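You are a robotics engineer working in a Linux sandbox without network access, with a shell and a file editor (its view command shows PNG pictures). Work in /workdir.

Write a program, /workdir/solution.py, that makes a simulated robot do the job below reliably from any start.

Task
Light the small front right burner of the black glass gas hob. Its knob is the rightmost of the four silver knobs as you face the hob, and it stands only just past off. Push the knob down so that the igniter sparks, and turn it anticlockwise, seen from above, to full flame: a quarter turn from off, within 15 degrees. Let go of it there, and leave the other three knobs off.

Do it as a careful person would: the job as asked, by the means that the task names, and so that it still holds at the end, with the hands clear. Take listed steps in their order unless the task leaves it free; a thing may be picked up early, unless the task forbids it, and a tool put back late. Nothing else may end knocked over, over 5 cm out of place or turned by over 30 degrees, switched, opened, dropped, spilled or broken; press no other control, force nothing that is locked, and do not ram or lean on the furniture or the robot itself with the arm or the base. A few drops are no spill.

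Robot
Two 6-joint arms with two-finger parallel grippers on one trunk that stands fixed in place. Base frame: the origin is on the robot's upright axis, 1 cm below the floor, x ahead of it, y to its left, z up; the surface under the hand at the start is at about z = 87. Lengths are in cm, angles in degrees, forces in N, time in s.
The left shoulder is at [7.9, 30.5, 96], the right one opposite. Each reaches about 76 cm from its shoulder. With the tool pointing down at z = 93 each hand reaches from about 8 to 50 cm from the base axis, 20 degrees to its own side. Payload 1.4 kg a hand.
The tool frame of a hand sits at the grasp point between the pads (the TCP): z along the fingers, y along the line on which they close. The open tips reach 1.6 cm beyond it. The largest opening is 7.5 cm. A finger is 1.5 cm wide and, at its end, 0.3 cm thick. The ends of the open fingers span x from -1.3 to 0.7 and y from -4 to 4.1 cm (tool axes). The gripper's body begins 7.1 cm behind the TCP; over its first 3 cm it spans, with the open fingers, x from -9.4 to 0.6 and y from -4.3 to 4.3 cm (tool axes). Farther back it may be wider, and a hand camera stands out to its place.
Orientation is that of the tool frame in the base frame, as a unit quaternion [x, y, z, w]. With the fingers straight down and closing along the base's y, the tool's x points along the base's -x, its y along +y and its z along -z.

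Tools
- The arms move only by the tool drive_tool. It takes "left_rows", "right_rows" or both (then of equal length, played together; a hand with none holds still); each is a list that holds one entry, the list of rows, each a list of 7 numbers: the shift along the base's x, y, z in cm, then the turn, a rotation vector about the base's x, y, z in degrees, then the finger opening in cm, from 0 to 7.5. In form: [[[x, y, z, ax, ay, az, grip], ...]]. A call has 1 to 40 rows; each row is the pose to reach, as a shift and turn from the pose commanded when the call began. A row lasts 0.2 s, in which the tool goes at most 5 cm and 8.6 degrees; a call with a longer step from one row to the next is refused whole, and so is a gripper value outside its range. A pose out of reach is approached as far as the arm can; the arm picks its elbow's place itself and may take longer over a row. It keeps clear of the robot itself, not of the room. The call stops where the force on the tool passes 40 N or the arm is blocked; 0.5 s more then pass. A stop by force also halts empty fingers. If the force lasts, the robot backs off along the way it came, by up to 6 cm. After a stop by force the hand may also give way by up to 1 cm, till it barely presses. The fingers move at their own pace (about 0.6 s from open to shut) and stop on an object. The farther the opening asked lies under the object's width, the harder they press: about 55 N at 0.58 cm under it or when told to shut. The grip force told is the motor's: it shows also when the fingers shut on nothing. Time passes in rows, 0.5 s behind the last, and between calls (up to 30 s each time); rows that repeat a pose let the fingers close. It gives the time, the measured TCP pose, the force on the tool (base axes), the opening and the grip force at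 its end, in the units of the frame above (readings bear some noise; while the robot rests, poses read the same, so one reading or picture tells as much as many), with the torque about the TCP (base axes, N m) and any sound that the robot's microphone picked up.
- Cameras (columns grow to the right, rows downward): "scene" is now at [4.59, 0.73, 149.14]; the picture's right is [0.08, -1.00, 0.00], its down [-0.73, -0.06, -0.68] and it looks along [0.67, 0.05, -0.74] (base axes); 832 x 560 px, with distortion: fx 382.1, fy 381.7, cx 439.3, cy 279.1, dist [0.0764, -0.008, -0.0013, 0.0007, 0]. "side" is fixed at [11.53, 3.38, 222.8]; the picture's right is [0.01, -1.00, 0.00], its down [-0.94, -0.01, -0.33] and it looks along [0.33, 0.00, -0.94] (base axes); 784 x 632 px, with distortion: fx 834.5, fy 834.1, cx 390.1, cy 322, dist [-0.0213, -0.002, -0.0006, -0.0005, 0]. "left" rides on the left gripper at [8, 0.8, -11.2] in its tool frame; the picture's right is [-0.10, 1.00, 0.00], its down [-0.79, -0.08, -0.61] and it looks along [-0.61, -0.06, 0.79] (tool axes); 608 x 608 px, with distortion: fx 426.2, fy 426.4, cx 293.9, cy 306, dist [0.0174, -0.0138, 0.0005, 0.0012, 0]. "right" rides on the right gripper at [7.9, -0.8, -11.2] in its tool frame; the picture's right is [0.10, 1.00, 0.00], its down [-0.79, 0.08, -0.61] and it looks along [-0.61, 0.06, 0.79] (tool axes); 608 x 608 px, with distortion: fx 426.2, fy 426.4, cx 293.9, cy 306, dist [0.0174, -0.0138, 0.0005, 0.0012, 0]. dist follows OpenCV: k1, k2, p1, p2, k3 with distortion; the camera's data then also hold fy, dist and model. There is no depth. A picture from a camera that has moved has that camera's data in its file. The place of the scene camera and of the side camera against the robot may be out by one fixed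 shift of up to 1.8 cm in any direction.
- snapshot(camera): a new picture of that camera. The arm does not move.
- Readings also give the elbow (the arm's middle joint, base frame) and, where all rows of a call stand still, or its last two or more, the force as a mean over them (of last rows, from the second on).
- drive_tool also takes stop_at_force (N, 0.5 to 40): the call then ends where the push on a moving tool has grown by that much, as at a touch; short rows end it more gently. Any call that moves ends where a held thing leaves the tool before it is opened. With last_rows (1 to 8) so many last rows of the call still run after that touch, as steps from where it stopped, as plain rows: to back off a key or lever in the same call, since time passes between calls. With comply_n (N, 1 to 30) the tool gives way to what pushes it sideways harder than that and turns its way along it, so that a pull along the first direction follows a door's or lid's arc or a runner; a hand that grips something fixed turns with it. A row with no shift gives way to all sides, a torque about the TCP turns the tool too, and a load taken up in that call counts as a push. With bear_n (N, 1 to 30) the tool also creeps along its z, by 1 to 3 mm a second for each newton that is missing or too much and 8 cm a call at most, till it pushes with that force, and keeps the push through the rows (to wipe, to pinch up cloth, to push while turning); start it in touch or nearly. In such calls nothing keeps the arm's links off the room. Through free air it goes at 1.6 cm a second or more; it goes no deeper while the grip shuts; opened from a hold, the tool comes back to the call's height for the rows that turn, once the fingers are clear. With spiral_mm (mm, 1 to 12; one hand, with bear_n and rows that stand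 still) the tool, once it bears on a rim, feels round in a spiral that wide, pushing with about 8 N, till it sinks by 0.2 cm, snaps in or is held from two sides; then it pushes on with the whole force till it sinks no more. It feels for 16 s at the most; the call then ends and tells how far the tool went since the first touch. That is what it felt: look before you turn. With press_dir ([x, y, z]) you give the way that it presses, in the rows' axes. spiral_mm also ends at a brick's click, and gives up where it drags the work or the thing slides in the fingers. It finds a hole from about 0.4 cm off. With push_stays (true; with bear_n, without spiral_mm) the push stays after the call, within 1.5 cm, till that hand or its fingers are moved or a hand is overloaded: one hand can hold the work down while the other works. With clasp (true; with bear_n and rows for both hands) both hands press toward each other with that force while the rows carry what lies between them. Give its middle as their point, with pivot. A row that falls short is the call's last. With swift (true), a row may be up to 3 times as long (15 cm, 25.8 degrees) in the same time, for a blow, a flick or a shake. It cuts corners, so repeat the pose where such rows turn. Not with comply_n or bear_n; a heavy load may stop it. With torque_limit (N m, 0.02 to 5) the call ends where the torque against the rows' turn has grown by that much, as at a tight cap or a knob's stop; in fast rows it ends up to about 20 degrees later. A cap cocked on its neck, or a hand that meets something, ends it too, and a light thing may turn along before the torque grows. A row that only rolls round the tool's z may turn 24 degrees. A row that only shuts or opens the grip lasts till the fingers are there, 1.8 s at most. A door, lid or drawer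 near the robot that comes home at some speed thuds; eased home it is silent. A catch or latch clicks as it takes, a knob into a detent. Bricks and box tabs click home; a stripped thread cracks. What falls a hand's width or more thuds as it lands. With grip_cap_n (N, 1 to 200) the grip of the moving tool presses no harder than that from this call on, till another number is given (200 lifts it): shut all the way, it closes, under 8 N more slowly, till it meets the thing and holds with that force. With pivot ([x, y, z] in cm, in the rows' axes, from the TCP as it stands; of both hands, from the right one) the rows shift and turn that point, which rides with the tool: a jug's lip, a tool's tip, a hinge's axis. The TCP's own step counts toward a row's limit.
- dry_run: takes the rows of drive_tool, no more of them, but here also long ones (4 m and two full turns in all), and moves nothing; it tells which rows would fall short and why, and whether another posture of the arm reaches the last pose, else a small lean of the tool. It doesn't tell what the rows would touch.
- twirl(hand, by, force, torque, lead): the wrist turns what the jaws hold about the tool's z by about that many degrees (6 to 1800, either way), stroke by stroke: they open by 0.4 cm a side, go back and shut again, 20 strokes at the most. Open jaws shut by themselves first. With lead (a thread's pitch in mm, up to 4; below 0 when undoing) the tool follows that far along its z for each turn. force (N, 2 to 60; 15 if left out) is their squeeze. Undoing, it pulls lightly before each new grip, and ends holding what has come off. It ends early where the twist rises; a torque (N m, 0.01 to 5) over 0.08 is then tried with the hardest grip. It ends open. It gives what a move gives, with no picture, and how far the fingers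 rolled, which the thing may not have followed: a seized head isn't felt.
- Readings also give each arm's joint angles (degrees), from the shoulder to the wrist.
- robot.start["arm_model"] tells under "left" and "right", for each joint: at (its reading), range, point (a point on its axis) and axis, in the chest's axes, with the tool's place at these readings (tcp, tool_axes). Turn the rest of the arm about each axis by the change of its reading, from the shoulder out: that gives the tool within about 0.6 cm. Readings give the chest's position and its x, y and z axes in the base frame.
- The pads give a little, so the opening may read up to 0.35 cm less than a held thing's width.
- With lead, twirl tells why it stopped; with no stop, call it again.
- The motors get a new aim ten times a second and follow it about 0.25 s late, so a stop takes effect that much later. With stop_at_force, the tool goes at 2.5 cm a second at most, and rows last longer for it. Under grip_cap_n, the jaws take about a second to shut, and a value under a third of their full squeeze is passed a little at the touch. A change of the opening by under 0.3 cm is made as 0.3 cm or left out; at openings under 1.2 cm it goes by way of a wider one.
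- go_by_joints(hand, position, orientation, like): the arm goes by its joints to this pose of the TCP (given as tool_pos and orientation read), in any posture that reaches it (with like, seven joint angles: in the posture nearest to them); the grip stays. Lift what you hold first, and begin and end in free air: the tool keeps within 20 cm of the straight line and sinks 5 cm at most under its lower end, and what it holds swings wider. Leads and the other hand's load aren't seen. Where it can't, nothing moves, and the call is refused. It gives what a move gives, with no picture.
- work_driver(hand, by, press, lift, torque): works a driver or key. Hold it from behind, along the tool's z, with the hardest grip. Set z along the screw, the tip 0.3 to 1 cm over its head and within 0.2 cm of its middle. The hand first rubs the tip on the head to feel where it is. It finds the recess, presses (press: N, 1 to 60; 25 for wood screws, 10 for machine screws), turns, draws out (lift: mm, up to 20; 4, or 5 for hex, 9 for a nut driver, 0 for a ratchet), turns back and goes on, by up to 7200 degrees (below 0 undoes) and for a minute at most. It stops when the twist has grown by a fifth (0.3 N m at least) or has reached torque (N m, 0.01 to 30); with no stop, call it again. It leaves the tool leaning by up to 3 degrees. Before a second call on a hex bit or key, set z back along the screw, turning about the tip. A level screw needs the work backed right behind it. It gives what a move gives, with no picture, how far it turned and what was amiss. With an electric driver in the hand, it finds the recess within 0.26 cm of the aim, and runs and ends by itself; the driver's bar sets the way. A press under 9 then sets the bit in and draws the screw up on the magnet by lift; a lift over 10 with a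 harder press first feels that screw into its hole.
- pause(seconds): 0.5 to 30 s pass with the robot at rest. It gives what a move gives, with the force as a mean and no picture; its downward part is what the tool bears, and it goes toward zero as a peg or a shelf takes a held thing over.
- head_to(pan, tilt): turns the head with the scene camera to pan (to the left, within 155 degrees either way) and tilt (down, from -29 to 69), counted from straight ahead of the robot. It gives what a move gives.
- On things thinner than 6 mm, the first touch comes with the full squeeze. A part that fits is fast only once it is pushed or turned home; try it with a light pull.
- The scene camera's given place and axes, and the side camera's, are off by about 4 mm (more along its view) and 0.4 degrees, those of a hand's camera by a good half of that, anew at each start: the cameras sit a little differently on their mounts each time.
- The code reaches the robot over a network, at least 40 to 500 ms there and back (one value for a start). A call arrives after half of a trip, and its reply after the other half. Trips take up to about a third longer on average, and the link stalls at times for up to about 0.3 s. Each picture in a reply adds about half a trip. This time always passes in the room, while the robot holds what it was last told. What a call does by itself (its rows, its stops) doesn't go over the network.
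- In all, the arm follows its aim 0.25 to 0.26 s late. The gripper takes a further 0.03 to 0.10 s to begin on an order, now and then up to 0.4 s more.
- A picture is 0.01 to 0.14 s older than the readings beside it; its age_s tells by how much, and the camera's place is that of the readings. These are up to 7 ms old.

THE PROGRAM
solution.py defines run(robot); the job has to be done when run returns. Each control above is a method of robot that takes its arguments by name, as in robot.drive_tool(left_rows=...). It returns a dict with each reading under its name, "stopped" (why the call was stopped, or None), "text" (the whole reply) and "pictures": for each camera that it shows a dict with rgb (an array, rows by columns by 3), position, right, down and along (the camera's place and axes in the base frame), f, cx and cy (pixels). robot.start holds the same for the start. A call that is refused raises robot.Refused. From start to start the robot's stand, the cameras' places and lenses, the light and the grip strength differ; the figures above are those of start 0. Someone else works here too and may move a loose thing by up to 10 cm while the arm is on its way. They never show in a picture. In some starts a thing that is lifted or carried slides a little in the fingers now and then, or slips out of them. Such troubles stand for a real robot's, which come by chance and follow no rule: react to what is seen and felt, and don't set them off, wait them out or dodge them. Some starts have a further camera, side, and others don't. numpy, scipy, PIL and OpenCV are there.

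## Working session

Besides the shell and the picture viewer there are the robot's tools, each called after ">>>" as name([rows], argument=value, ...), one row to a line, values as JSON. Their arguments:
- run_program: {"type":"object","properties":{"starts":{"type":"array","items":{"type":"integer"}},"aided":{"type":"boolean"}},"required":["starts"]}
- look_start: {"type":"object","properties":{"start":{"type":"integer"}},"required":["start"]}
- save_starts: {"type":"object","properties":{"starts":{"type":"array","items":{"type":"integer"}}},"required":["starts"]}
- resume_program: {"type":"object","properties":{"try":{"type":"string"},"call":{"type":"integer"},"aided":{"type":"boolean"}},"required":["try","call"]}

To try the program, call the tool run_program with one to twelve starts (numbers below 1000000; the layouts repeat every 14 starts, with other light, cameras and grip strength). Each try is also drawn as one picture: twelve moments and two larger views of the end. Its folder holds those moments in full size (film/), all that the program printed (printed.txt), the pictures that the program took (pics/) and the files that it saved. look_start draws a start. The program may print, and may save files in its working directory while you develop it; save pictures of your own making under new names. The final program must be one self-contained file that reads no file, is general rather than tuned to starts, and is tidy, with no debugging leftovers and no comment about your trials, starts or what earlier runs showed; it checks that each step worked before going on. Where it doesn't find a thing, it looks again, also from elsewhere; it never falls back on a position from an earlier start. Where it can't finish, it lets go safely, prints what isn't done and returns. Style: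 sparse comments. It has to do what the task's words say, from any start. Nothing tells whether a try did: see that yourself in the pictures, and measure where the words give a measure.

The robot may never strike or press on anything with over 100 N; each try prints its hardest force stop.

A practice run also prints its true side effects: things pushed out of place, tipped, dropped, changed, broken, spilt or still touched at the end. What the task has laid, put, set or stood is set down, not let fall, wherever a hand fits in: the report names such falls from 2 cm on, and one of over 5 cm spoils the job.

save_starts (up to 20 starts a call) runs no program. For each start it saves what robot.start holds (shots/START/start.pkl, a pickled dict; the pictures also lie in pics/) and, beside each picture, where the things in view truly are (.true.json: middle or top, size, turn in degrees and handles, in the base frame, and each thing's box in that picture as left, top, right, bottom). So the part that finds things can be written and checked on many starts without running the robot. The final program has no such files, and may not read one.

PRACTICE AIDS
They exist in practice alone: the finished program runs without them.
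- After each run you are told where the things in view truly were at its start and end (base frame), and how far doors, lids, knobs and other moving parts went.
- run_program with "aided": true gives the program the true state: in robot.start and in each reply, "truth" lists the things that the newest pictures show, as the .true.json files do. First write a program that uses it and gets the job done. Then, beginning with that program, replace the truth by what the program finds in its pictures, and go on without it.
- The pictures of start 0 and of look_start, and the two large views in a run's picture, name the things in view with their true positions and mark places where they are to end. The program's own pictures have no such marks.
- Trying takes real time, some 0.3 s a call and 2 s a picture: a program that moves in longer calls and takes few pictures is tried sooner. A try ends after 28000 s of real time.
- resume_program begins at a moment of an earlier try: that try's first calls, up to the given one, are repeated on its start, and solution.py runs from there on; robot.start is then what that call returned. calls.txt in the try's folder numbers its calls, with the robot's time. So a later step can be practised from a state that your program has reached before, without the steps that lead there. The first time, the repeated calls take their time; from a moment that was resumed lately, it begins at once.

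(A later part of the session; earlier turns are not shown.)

>>> run_program(starts=[31,45,59,73,29,19,13], aided=true)

```text
start 31: the program ran to its end; ended at 174 s after 80 calls; force stops 0; side effects: none; picture: runs/017_start31/film.png
truly, at the start (base frame, cm): small burner knob middle [74.8, -2.0, 94.9], turned to 12.0 degrees (shut 0.0, open 180.0); left middle cupboard door middle [36.9, 24.1, 49.7], turned to 0.0 degrees (shut 0.0, open 108.0); battery drawer middle [70.9, 33.5, 88.6], slid to 0.0 (shut 0.0, open 8.2); measuring jug middle [52.9, -64.8, 94.2], turned -83.0 degrees; left right cupboard door middle [45.3, -44.7, 49.7], turned to 0.0 degrees (shut 0.0, open 108.0); wok burner knob top middle [72.6, 16.2, 93.6], slid to -0.0 (shut 0.0, open 0.3); wok burner knob middle [72.6, 16.2, 94.9], turned to 0.0 degrees (shut 0.0, open 180.0); right middle cupboard door middle [41.1, -10.1, 49.7], turned to 0.0 degrees (shut 0.0, open 108.0)
truly, at the end (base frame, cm): small burner knob middle [74.8, -2.0, 94.9], turned to 89.7 degrees (shut 0.0, open 180.0); small burner knob top middle [74.8, -2.0, 93.6], slid to -0.0 (shut 0.0, open 0.3); back right burner knob middle [74.1, 4.1, 94.9], turned to 0.0 degrees (shut 0.0, open 180.0); back right burner knob top middle [74.1, 4.1, 93.6], slid to -0.0 (shut 0.0, open 0.3); back left burner knob middle [73.4, 10.1, 94.9], turned to 0.0 degrees (shut 0.0, open 180.0); back left burner knob top middle [73.4, 10.1, 93.6], slid to -0.0 (shut 0.0, open 0.3); battery drawer middle [70.9, 33.6, 88.6], slid to 0.0 (shut 0.0, open 8.2); wok burner knob middle [72.6, 16.2, 94.9], turned to 0.0 degrees (shut 0.0, open 180.0); wok burner knob top middle [72.6, 16.2, 93.6], slid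 to -0.0 (shut 0.0, open 0.3); small burner cap middle [86.5, 6.3, 95.3], turned -83.0 degrees; pan support middle [86.5, 6.3, 95.4], turned -84.0 degrees; small burner crown middle [86.5, 6.3, 94.6], turned -83.0 degrees
truly, parts that move: small burner knob turns from 0 (shut) to 180 (open) degrees: 12 at the start, 11.9 to 89.7 on the way, 89.7 at the end; left middle cupboard door turns from 0 (shut) to 108 (open) degrees: 0 at the start, 0 to 0 on the way, 0 at the end; battery drawer slides from 0 (shut) to 82 (open) mm: 0 at the start, 0 to 0 on the way, 0 at the end; left right cupboard door turns from 0 (shut) to 108 (open) degrees: 0 at the start, 0 to 0 on the way, 0 at the end; wok burner knob top slides from 0 (shut) to 3 (open) mm: -0 at the start, -0 to -0 on the way, -0 at the end; wok burner knob turns from 0 (shut) to 180 (open) degrees: 0 at the start, 0 to 0 on the way, 0 at the end; right middle cupboard door turns from 0 (shut) to 108 (open) degrees: 0 at the start, 0 to 0 on the way, 0 at the end; small burner knob top slides from 0 (shut) to 3 (open) mm: -0 at the start, -0 to 3 on the way, -0 at the end
The burner is lit and its knob stands at 88 degrees.

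start 45: the program ran to its end; ended at 143 s after 75 calls; force stops 0; side effects: none; picture: runs/017_start45/film.png
truly, at the start (base frame, cm): small burner knob middle [74.8, -2.0, 94.9], turned to 12.0 degrees (shut 0.0, open 180.0); left middle cupboard door middle [36.9, 24.1, 49.7], turned to 0.0 degrees (shut 0.0, open 108.0); battery drawer middle [70.9, 33.5, 88.6], slid to 0.0 (shut 0.0, open 8.2); measuring jug middle [52.9, -64.8, 94.2], turned -83.0 degrees; left right cupboard door middle [45.3, -44.7, 49.7], turned to 0.0 degrees (shut 0.0, open 108.0); wok burner knob top middle [72.6, 16.2, 93.6], slid to -0.0 (shut 0.0, open 0.3); wok burner knob middle [72.6, 16.2, 94.9], turned to 0.0 degrees (shut 0.0, open 180.0); right middle cupboard door middle [41.1, -10.1, 49.7], turned to 0.0 degrees (shut 0.0, open 108.0)
truly, at the end (base frame, cm): small burner knob middle [74.8, -2.0, 94.9], turned to 90.3 degrees (shut 0.0, open 180.0); small burner knob top middle [74.8, -2.0, 93.6], slid to -0.0 (shut 0.0, open 0.3); back right burner knob middle [74.1, 4.1, 94.9], turned to 0.0 degrees (shut 0.0, open 180.0); back right burner knob top middle [74.1, 4.1, 93.6], slid to -0.0 (shut 0.0, open 0.3); back left burner knob middle [73.4, 10.1, 94.9], turned to 0.0 degrees (shut 0.0, open 180.0); back left burner knob top middle [73.4, 10.1, 93.6], slid to -0.0 (shut 0.0, open 0.3); battery drawer middle [70.9, 33.5, 88.6], slid to 0.0 (shut 0.0, open 8.2); wok burner knob middle [72.6, 16.2, 94.9], turned to 0.0 degrees (shut 0.0, open 180.0); wok burner knob top middle [72.6, 16.2, 93.6], slid to -0.0 (shut 0.0, open 0.3); small burner cap middle [86.5, 6.3, 95.3], turned -83.0 degrees; pan support middle [86.5, 6.3, 95.4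], turned -84.0 degrees; small burner crown middle [86.5, 6.3, 94.6], turned -83.0 degrees
truly, parts that move: small burner knob turns from 0 (shut) to 180 (open) degrees: 12 at the start, 12 to 90.4 on the way, 90.3 at the end; left middle cupboard door turns from 0 (shut) to 108 (open) degrees: 0 at the start, 0 to 0 on the way, 0 at the end; battery drawer slides from 0 (shut) to 82 (open) mm: 0 at the start, 0 to 0 on the way, 0 at the end; left right cupboard door turns from 0 (shut) to 108 (open) degrees: 0 at the start, 0 to 0 on the way, 0 at the end; wok burner knob top slides from 0 (shut) to 3 (open) mm: -0 at the start, -0 to -0 on the way, -0 at the end; wok burner knob turns from 0 (shut) to 180 (open) degrees: 0 at the start, 0 to 0 on the way, 0 at the end; right middle cupboard door turns from 0 (shut) to 108 (open) degrees: 0 at the start, 0 to 0 on the way, 0 at the end; small burner knob top slides from 0 (shut) to 3 (open) mm: -0 at the start, -0 to 3 on the way, -0 at the end
The burner is lit and its knob stands at 89 degrees.

start 59: the program ran to its end; ended at 174 s after 91 calls; force stops 0; side effects: none; picture: runs/017_start59/film.png
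truly, at the start (base frame, cm): small burner knob middle [74.8, -2.0, 94.9], turned to 12.0 degrees (shut 0.0, open 180.0); left middle cupboard door middle [36.9, 24.1, 49.7], turned to 0.0 degrees (shut 0.0, open 108.0); battery drawer middle [70.9, 33.5, 88.6], slid to 0.0 (shut 0.0, open 8.2); measuring jug middle [52.9, -64.8, 94.2], turned -83.0 degrees; left right cupboard door middle [45.3, -44.7, 49.7], turned to 0.0 degrees (shut 0.0, open 108.0); wok burner knob top middle [72.6, 16.2, 93.6], slid to -0.0 (shut 0.0, open 0.3); wok burner knob middle [72.6, 16.2, 94.9], turned to 0.0 degrees (shut 0.0, open 180.0); right middle cupboard door middle [41.1, -10.1, 49.7], turned to 0.0 degrees (shut 0.0, open 108.0)
truly, at the end (base frame, cm): small burner knob middle [74.8, -2.0, 94.9], turned to 90.3 degrees (shut 0.0, open 180.0); small burner knob top middle [74.8, -2.0, 93.6], slid to -0.0 (shut 0.0, open 0.3); back right burner knob middle [74.1, 4.1, 94.9], turned to 0.0 degrees (shut 0.0, open 180.0); back right burner knob top middle [74.1, 4.1, 93.6], slid to -0.0 (shut 0.0, open 0.3); back left burner knob middle [73.4, 10.1, 94.9], turned to 0.0 degrees (shut 0.0, open 180.0); back left burner knob top middle [73.4, 10.1, 93.6], slid to -0.0 (shut 0.0, open 0.3); battery drawer middle [70.9, 33.6, 88.6], slid to 0.0 (shut 0.0, open 8.2); wok burner knob middle [72.6, 16.2, 94.9], turned to 0.0 degrees (shut 0.0, open 180.0); wok burner knob top middle [72.6, 16.2, 93.6], slid to -0.0 (shut 0.0, open 0.3); small burner cap middle [86.5, 6.3, 95.3], turned -83.0 degrees; pan support middle [86.5, 6.3, 95.4], turned -84.0 degrees; small burner crown middle [86.5, 6.3, 94.6], turned -83.0 degrees
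truly, parts that move: small burner knob turns from 0 (shut) to 180 (open) degrees: 12 at the start, 12 to 90.3 on the way, 90.3 at the end; left middle cupboard door turns from 0 (shut) to 108 (open) degrees: 0 at the start, 0 to 0 on the way, 0 at the end; battery drawer slides from 0 (shut) to 82 (open) mm: 0 at the start, 0 to 0 on the way, 0 at the end; left right cupboard door turns from 0 (shut) to 108 (open) degrees: 0 at the start, 0 to 0 on the way, 0 at the end; wok burner knob top slides from 0 (shut) to 3 (open) mm: -0 at the start, -0 to -0 on the way, -0 at the end; wok burner knob turns from 0 (shut) to 180 (open) degrees: 0 at the start, 0 to 0 on the way, 0 at the end; right middle cupboard door turns from 0 (shut) to 108 (open) degrees: 0 at the start, 0 to 0 on the way, 0 at the end; small burner knob top slides from 0 (shut) to 3 (open) mm: -0 at the start, -0 to 3 on the way, -0 at the end
The burner is lit and its knob stands at 89 degrees.

start 73: the program ran to its end; ended at 177 s after 92 calls; force stops 0; side effects: none; picture: runs/017_start73/film.png
truly, at the start (base frame, cm): small burner knob middle [74.8, -2.0, 94.9], turned to 12.0 degrees (shut 0.0, open 180.0); left middle cupboard door middle [36.9, 24.1, 49.7], turned to 0.0 degrees (shut 0.0, open 108.0); battery drawer middle [70.9, 33.5, 88.6], slid to 0.0 (shut 0.0, open 8.2); measuring jug middle [52.9, -64.8, 94.2], turned -83.0 degrees; left right cupboard door middle [45.3, -44.7, 49.7], turned to 0.0 degrees (shut 0.0, open 108.0); wok burner knob top middle [72.6, 16.2, 93.6], slid to -0.0 (shut 0.0, open 0.3); wok burner knob middle [72.6, 16.2, 94.9], turned to 0.0 degrees (shut 0.0, open 180.0); right middle cupboard door middle [41.1, -10.1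, 49.7], turned to 0.0 degrees (shut 0.0, open 108.0)
truly, at the end (base frame, cm): small burner knob middle [74.8, -2.0, 94.9], turned to 90.4 degrees (shut 0.0, open 180.0); small burner knob top middle [74.8, -2.0, 93.6], slid to -0.0 (shut 0.0, open 0.3); back right burner knob middle [74.1, 4.1, 94.9], turned to 0.0 degrees (shut 0.0, open 180.0); back right burner knob top middle [74.1, 4.1, 93.6], slid to -0.0 (shut 0.0, open 0.3); back left burner knob middle [73.4, 10.1, 94.9], turned to 0.0 degrees (shut 0.0, open 180.0); back left burner knob top middle [73.4, 10.1, 93.6], slid to -0.0 (shut 0.0, open 0.3); battery drawer middle [70.9, 33.5, 88.6], slid to 0.0 (shut 0.0, open 8.2); wok burner knob middle [72.6, 16.2, 94.9], turned to 0.0 degrees (shut 0.0, open 180.0); wok burner knob top middle [72.6, 16.2, 93.6], slid to -0.0 (shut 0.0, open 0.3); small burner cap middle [86.5, 6.3, 95.3], turned -83.0 degrees; pan support middle [86.5, 6.3, 95.4], turned -84.0 degrees; small burner crown middle [86.5, 6.3, 94.6], turned -83.0 degrees
truly, parts that move: small burner knob turns from 0 (shut) to 180 (open) degrees: 12 at the start, 11.9 to 90.4 on the way, 90.4 at the end; left middle cupboard door turns from 0 (shut) to 108 (open) degrees: 0 at the start, 0 to 0 on the way, 0 at the end; battery drawer slides from 0 (shut) to 82 (open) mm: 0 at the start, 0 to 0 on the way, 0 at the end; left right cupboard door turns from 0 (shut) to 108 (open) degrees: 0 at the start, 0 to 0 on the way, 0 at the end; wok burner knob top slides from 0 (shut) to 3 (open) mm: -0 at the start, -0 to -0 on the way, -0 at the end; wok burner knob turns from 0 (shut) to 180 (open) degrees: 0 at the start, 0 to 0 on the way, 0 at the end; right middle cupboard door turns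 from 0 (shut) to 108 (open) degrees: 0 at the start, 0 to 0 on the way, 0 at the end; small burner knob top slides from 0 (shut) to 3 (open) mm: -0 at the start, -0 to 3 on the way, -0 at the end
The burner is lit and its knob stands at 89 degrees.

start 29: the program ran to its end; ended at 180 s after 98 calls; force stops 0; side effects: none; picture: runs/017_start29/film.png
truly, at the start (base frame, cm): small burner knob middle [72.4, 6.6, 94.8], turned to 12.0 degrees (shut 0.0, open 180.0); measuring jug middle [47.6, -55.1, 94.1], turned -86.0 degrees; left middle cupboard door middle [35.7, 34.5, 49.6], turned to 0.0 degrees (shut 0.0, open 108.0); left right cupboard door middle [40.9, -34.7, 49.6], turned to 0.0 degrees (shut 0.0, open 108.0); wok burner knob top middle [71.0, 24.8, 93.5], slid to -0.0 (shut 0.0, open 0.3); wok burner knob middle [71.0, 24.8, 94.8], turned to 0.0 degrees (shut 0.0, open 180.0); battery drawer middle [70.1, 42.3, 88.5], slid to 0.0 (shut 0.0, open 8.2); back left burner knob top middle [71.5, 18.8, 93.5], slid to -0.0 (shut 0.0, open 0.3); back left burner knob middle [71.5, 18.8, 94.8], turned to 0.0 degrees (shut 0.0, open 180.0); back right burner knob top middle [71.9, 12.7, 93.5], slid to -0.0 (shut 0.0, open 0.3); back right burner knob middle [71.9, 12.7, 94.8], turned to 0.0 degrees (shut 0.0, open 180.0)
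truly, at the end (base frame, cm): small burner knob middle [72.4, 6.6, 94.8], turned to 90.3 degrees (shut 0.0, open 180.0); wok burner knob middle [71.0, 24.8, 94.8], turned to 0.0 degrees (shut 0.0, open 180.0); back left burner knob middle [71.5, 18.8, 94.8], turned to 0.0 degrees (shut 0.0, open 180.0); wok burner knob top middle [71.0, 24.8, 93.5], slid to -0.0 (shut 0.0, open 0.3); back left burner knob top middle [71.5, 18.8, 93.5], slid to -0.0 (shut 0.0, open 0.3); back right burner knob middle [71.9, 12.7, 94.8], turned to 0.0 degrees (shut 0.0, open 180.0); back right burner knob top middle [71.9, 12.7, 93.5], slid to -0.0 (shut 0.0, open 0.3); small burner knob top middle [72.4, 6.6, 93.5], slid to -0.0 (shut 0.0, open 0.3); measuring jug middle [47.6, -55.1, 94.1], turned -86.0 degrees; battery drawer middle [70.1, 42.3, 88.5], slid to 0.0 (shut 0.0, open 8.2); small burner cap middle [84.5, 14.3, 95.1], turned -86.0 degrees; pan support middle [84.5, 14.3, 95.3], turned -87.0 degrees; small burner crown middle [84.5, 14.3, 94.4], turned -86.0 degrees; wok burner cap middle [78.8, 41.7, 96.3], turned -86.0 degrees; ring-shaped outer burner cap middle [78.8, 41.7, 95.8], turned -86.0 degrees; wok burner crown middle [78.8, 41.7, 95.3], turned -86.0 degrees
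truly, parts that move: small burner knob turns from 0 (shut) to 180 (open) degrees: 12 at the start, 12 to 90.3 on the way, 90.3 at the end; left middle cupboard door turns from 0 (shut) to 108 (open) degrees: 0 at the start, 0 to 0 on the way, 0 at the end; left right cupboard door turns from 0 (shut) to 108 (open) degrees: 0 at the start, 0 to 0 on the way, 0 at the end; wok burner knob top slides from 0 (shut) to 3 (open) mm: -0 at the start, -0 to -0 on the way, -0 at the end; wok burner knob turns from 0 (shut) to 180 (open) degrees: 0 at the start, 0 to 0 on the way, 0 at the end; battery drawer slides from 0 (shut) to 82 (open) mm: 0 at the start, 0 to 0 on the way, 0 at the end; back left burner knob top slides from 0 (shut) to 3 (open) mm: -0 at the start, -0 to -0 on the way, -0 at the end; back left burner knob turns from 0 (shut) to 180 (open) degrees: 0 at the start, 0 to 0 on the way, 0 at the end
The burner is lit and its knob stands at 88 degrees.

start 19: the program ran to its end; ended at 201 s after 104 calls; force stops 0; side effects: none; picture: runs/017_start19/film.png
truly, at the start (base frame, cm): small burner knob middle [71.9, 5.7, 93.4], turned to 12.0 degrees (shut 0.0, open 180.0); measuring jug middle [45.6, -55.4, 92.8], turned -87.0 degrees; wok burner knob top middle [71.0, 24.0, 92.1], slid to -0.0 (shut 0.0, open 0.3); wok burner knob middle [71.0, 24.0, 93.4], turned to 0.0 degrees (shut 0.0, open 180.0); battery drawer middle [70.4, 41.4, 87.1], slid to 0.0 (shut 0.0, open 8.2); back left burner knob top middle [71.3, 17.9, 92.1], slid to -0.0 (shut 0.0, open 0.3); back left burner knob middle [71.3, 17.9, 93.4], turned to 0.0 degrees (shut 0.0, open 180.0); back right burner knob top middle [71.6, 11.8, 92.1], slid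 to -0.0 (shut 0.0, open 0.3); back right burner knob middle [71.6, 11.8, 93.4], turned to 0.0 degrees (shut 0.0, open 180.0); small burner knob top middle [71.9, 5.7, 92.1], slid to -0.0 (shut 0.0, open 0.3); left right cupboard door middle [39.4, -34.8, 48.2], turned to 0.0 degrees (shut 0.0, open 108.0); left middle cupboard door middle [35.9, 34.4, 48.2], turned to 0.0 degrees (shut 0.0, open 108.0); large pan support middle [79.1, 40.6, 94.1], turned -88.0 degrees; wok burner crown middle [79.1, 40.6, 93.9], turned -87.0 degrees; ring-shaped outer burner cap middle [79.1, 40.6, 94.5], turned -87.0 degrees; wok burner cap middle [79.1, 40.6, 95.0], turned -87.0 degrees
truly, at the end (base frame, cm): small burner knob middle [71.9, 5.7, 93.4], turned to 89.7 degrees (shut 0.0, open 180.0); wok burner knob middle [71.0, 24.0, 93.4], turned to 0.0 degrees (shut 0.0, open 180.0); back left burner knob middle [71.3, 17.9, 93.4], turned to 0.0 degrees (shut 0.0, open 180.0); wok burner knob top middle [71.0, 24.0, 92.1], slid to -0.0 (shut 0.0, open 0.3); back left burner knob top middle [71.3, 17.9, 92.1], slid to -0.0 (shut 0.0, open 0.3); back right burner knob middle [71.6, 11.8, 93.4], turned to 0.0 degrees (shut 0.0, open 180.0); back right burner knob top middle [71.6, 11.8, 92.1], slid to -0.0 (shut 0.0, open 0.3); measuring jug middle [45.6, -55.4, 92.8], turned -87.0 degrees; small burner knob top middle [71.9, 5.7, 92.1], slid to -0.0 (shut 0.0, open 0.3); battery drawer middle [70.4, 41.4, 87.1], slid to 0.0 (shut 0.0, open 8.2); small burner cap middle [84.1, 13.1, 93.9], turned -87.0 degrees; pan support middle [84.1, 13.1, 93.9], turned -88.0 degrees; small burner crown middle [84.1, 13.1, 93.2], turned -87.0 degrees; wok burner cap middle [79.1, 40.6,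 95.0], turned -87.0 degrees; ring-shaped outer burner cap middle [79.1, 40.6, 94.5], turned -87.0 degrees; wok burner crown middle [79.1, 40.6, 93.9], turned -87.0 degrees
truly, parts that move: small burner knob turns from 0 (shut) to 180 (open) degrees: 12 at the start, 11.9 to 89.7 on the way, 89.7 at the end; wok burner knob top slides from 0 (shut) to 3 (open) mm: -0 at the start, -0 to -0 on the way, -0 at the end; wok burner knob turns from 0 (shut) to 180 (open) degrees: 0 at the start, 0 to 0 on the way, 0 at the end; battery drawer slides from 0 (shut) to 82 (open) mm: 0 at the start, 0 to 0 on the way, 0 at the end; back left burner knob top slides from 0 (shut) to 3 (open) mm: -0 at the start, -0 to -0 on the way, -0 at the end; back left burner knob turns from 0 (shut) to 180 (open) degrees: 0 at the start, 0 to 0 on the way, 0 at the end; back right burner knob top slides from 0 (shut) to 3 (open) mm: -0 at the start, -0 to -0 on the way, -0 at the end; back right burner knob turns from 0 (shut) to 180 (open) degrees: 0 at the start, 0 to 0 on the way, 0 at the end
The burner is lit and its knob stands at 88 degrees.

start 13: the program ran to its end; ended at 225 s after 107 calls; force stops 0; side effects: none; picture: runs/017_start13/film.png
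truly, at the start (base frame, cm): small burner knob middle [70.7, 1.4, 93.2], turned to 12.0 degrees (shut 0.0, open 180.0); measuring jug middle [42.8, -59.0, 92.6], turned -89.0 degrees; battery drawer middle [70.2, 37.1, 86.9], slid to 0.0 (shut 0.0, open 8.2); wok burner knob top middle [70.3, 19.6, 91.9], slid to -0.0 (shut 0.0, open 0.3); wok burner knob middle [70.3, 19.6, 93.2], turned to 0.0 degrees (shut 0.0, open 180.0); back left burner knob top middle [70.4, 13.5, 91.9], slid to -0.0 (shut 0.0, open 0.3); back left burner knob middle [70.4, 13.5, 93.2], turned to 0.0 degrees (shut 0.0, open 180.0); back right burner knob top middle [70.5, 7.5, 91.9], slid to -0.0 (shut 0.0, open 0.3); back right burner knob middle [70.5, 7.5, 93.2], turned to 0.0 degrees (shut 0.0, open 180.0); large pan support middle [78.9, 36.1, 93.9], turned -90.0 degrees; wok burner crown middle [78.9, 36.1, 93.7], turned -89.0 degrees; ring-shaped outer burner cap middle [78.9, 36.1, 94.3], turned -89.0 degrees; wok burner cap middle [78.9, 36.1, 94.8], turned -89.0 degrees; trivet middle [77.9, -43.7, 86.2], turned -89.0 degrees; left middle cupboard door middle [35.5, 31.0, 48.0], turned to 0.0 degrees (shut 0.0, open 108.0); battery middle [70.5, 57.2, 88.4], turned -99.0 degrees
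truly, at the end (base frame, cm): small burner knob middle [70.7, 1.4, 93.2], turned to 90.0 degrees (shut 0.0, open 180.0); small burner knob top middle [70.7, 1.4, 91.9], slid to -0.0 (shut 0.0, open 0.3); back right burner knob middle [70.5, 7.5, 93.2], turned to 0.0 degrees (shut 0.0, open 180.0); wok burner knob middle [70.3, 19.6, 93.2], turned to 0.0 degrees (shut 0.0, open 180.0); wok burner knob top middle [70.3, 19.6, 91.9], slid to -0.0 (shut 0.0, open 0.3); back right burner knob top middle [70.5, 7.5, 91.9], slid to -0.0 (shut 0.0, open 0.3); battery drawer middle [70.2, 37.1, 86.9], slid to 0.0 (shut 0.0, open 8.2); back left burner knob middle [70.4, 13.6, 93.2], turned to 0.0 degrees (shut 0.0, open 180.0); back left burner knob top middle [70.4, 13.6, 91.9], slid to -0.0 (shut 0.0, open 0.3); wok burner cap middle [78.9, 36.1, 94.8], turned -89.0 degrees; ring-shaped outer burner cap middle [78.9, 36.1, 94.3], turned -89.0 degrees; wok burner crown middle [78.9, 36.1, 93.7], turned -89.0 degrees; large pan support middle [78.9, 36.1, 93.9], turned -90.0 degrees; trivet middle [77.9, -43.7, 86.2], turned -89.0 degrees; small burner cap middle [83.1, 8.4, 93.6], turned -89.0 degrees; pan support middle [83.1, 8.4, 93.7], turned -90.0 degrees
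truly, parts that move: small burner knob turns from 0 (shut) to 180 (open) degrees: 12 at the start, 12 to 90 on the way, 90 at the end; battery drawer slides from 0 (shut) to 82 (open) mm: 0 at the start, 0 to 0 on the way, 0 at the end; wok burner knob top slides from 0 (shut) to 3 (open) mm: -0 at the start, -0 to -0 on the way, -0 at the end; wok burner knob turns from 0 (shut) to 180 (open) degrees: 0 at the start, 0 to 0 on the way, 0 at the end; back left burner knob top slides from 0 (shut) to 3 (open) mm: -0 at the start, -0 to -0 on the way, -0 at the end; back left burner knob turns from 0 (shut) to 180 (open) degrees: 0 at the start, 0 to 0 on the way, 0 at the end; back right burner knob top slides from 0 (shut) to 3 (open) mm: -0 at the start, -0 to -0 on the way, -0 at the end; back right burner knob turns from 0 (shut) to 180 (open) degrees: 0 at the start, 0 to 0 on the way, 0 at the end
The burner is lit and its knob stands at 89 degrees.
```

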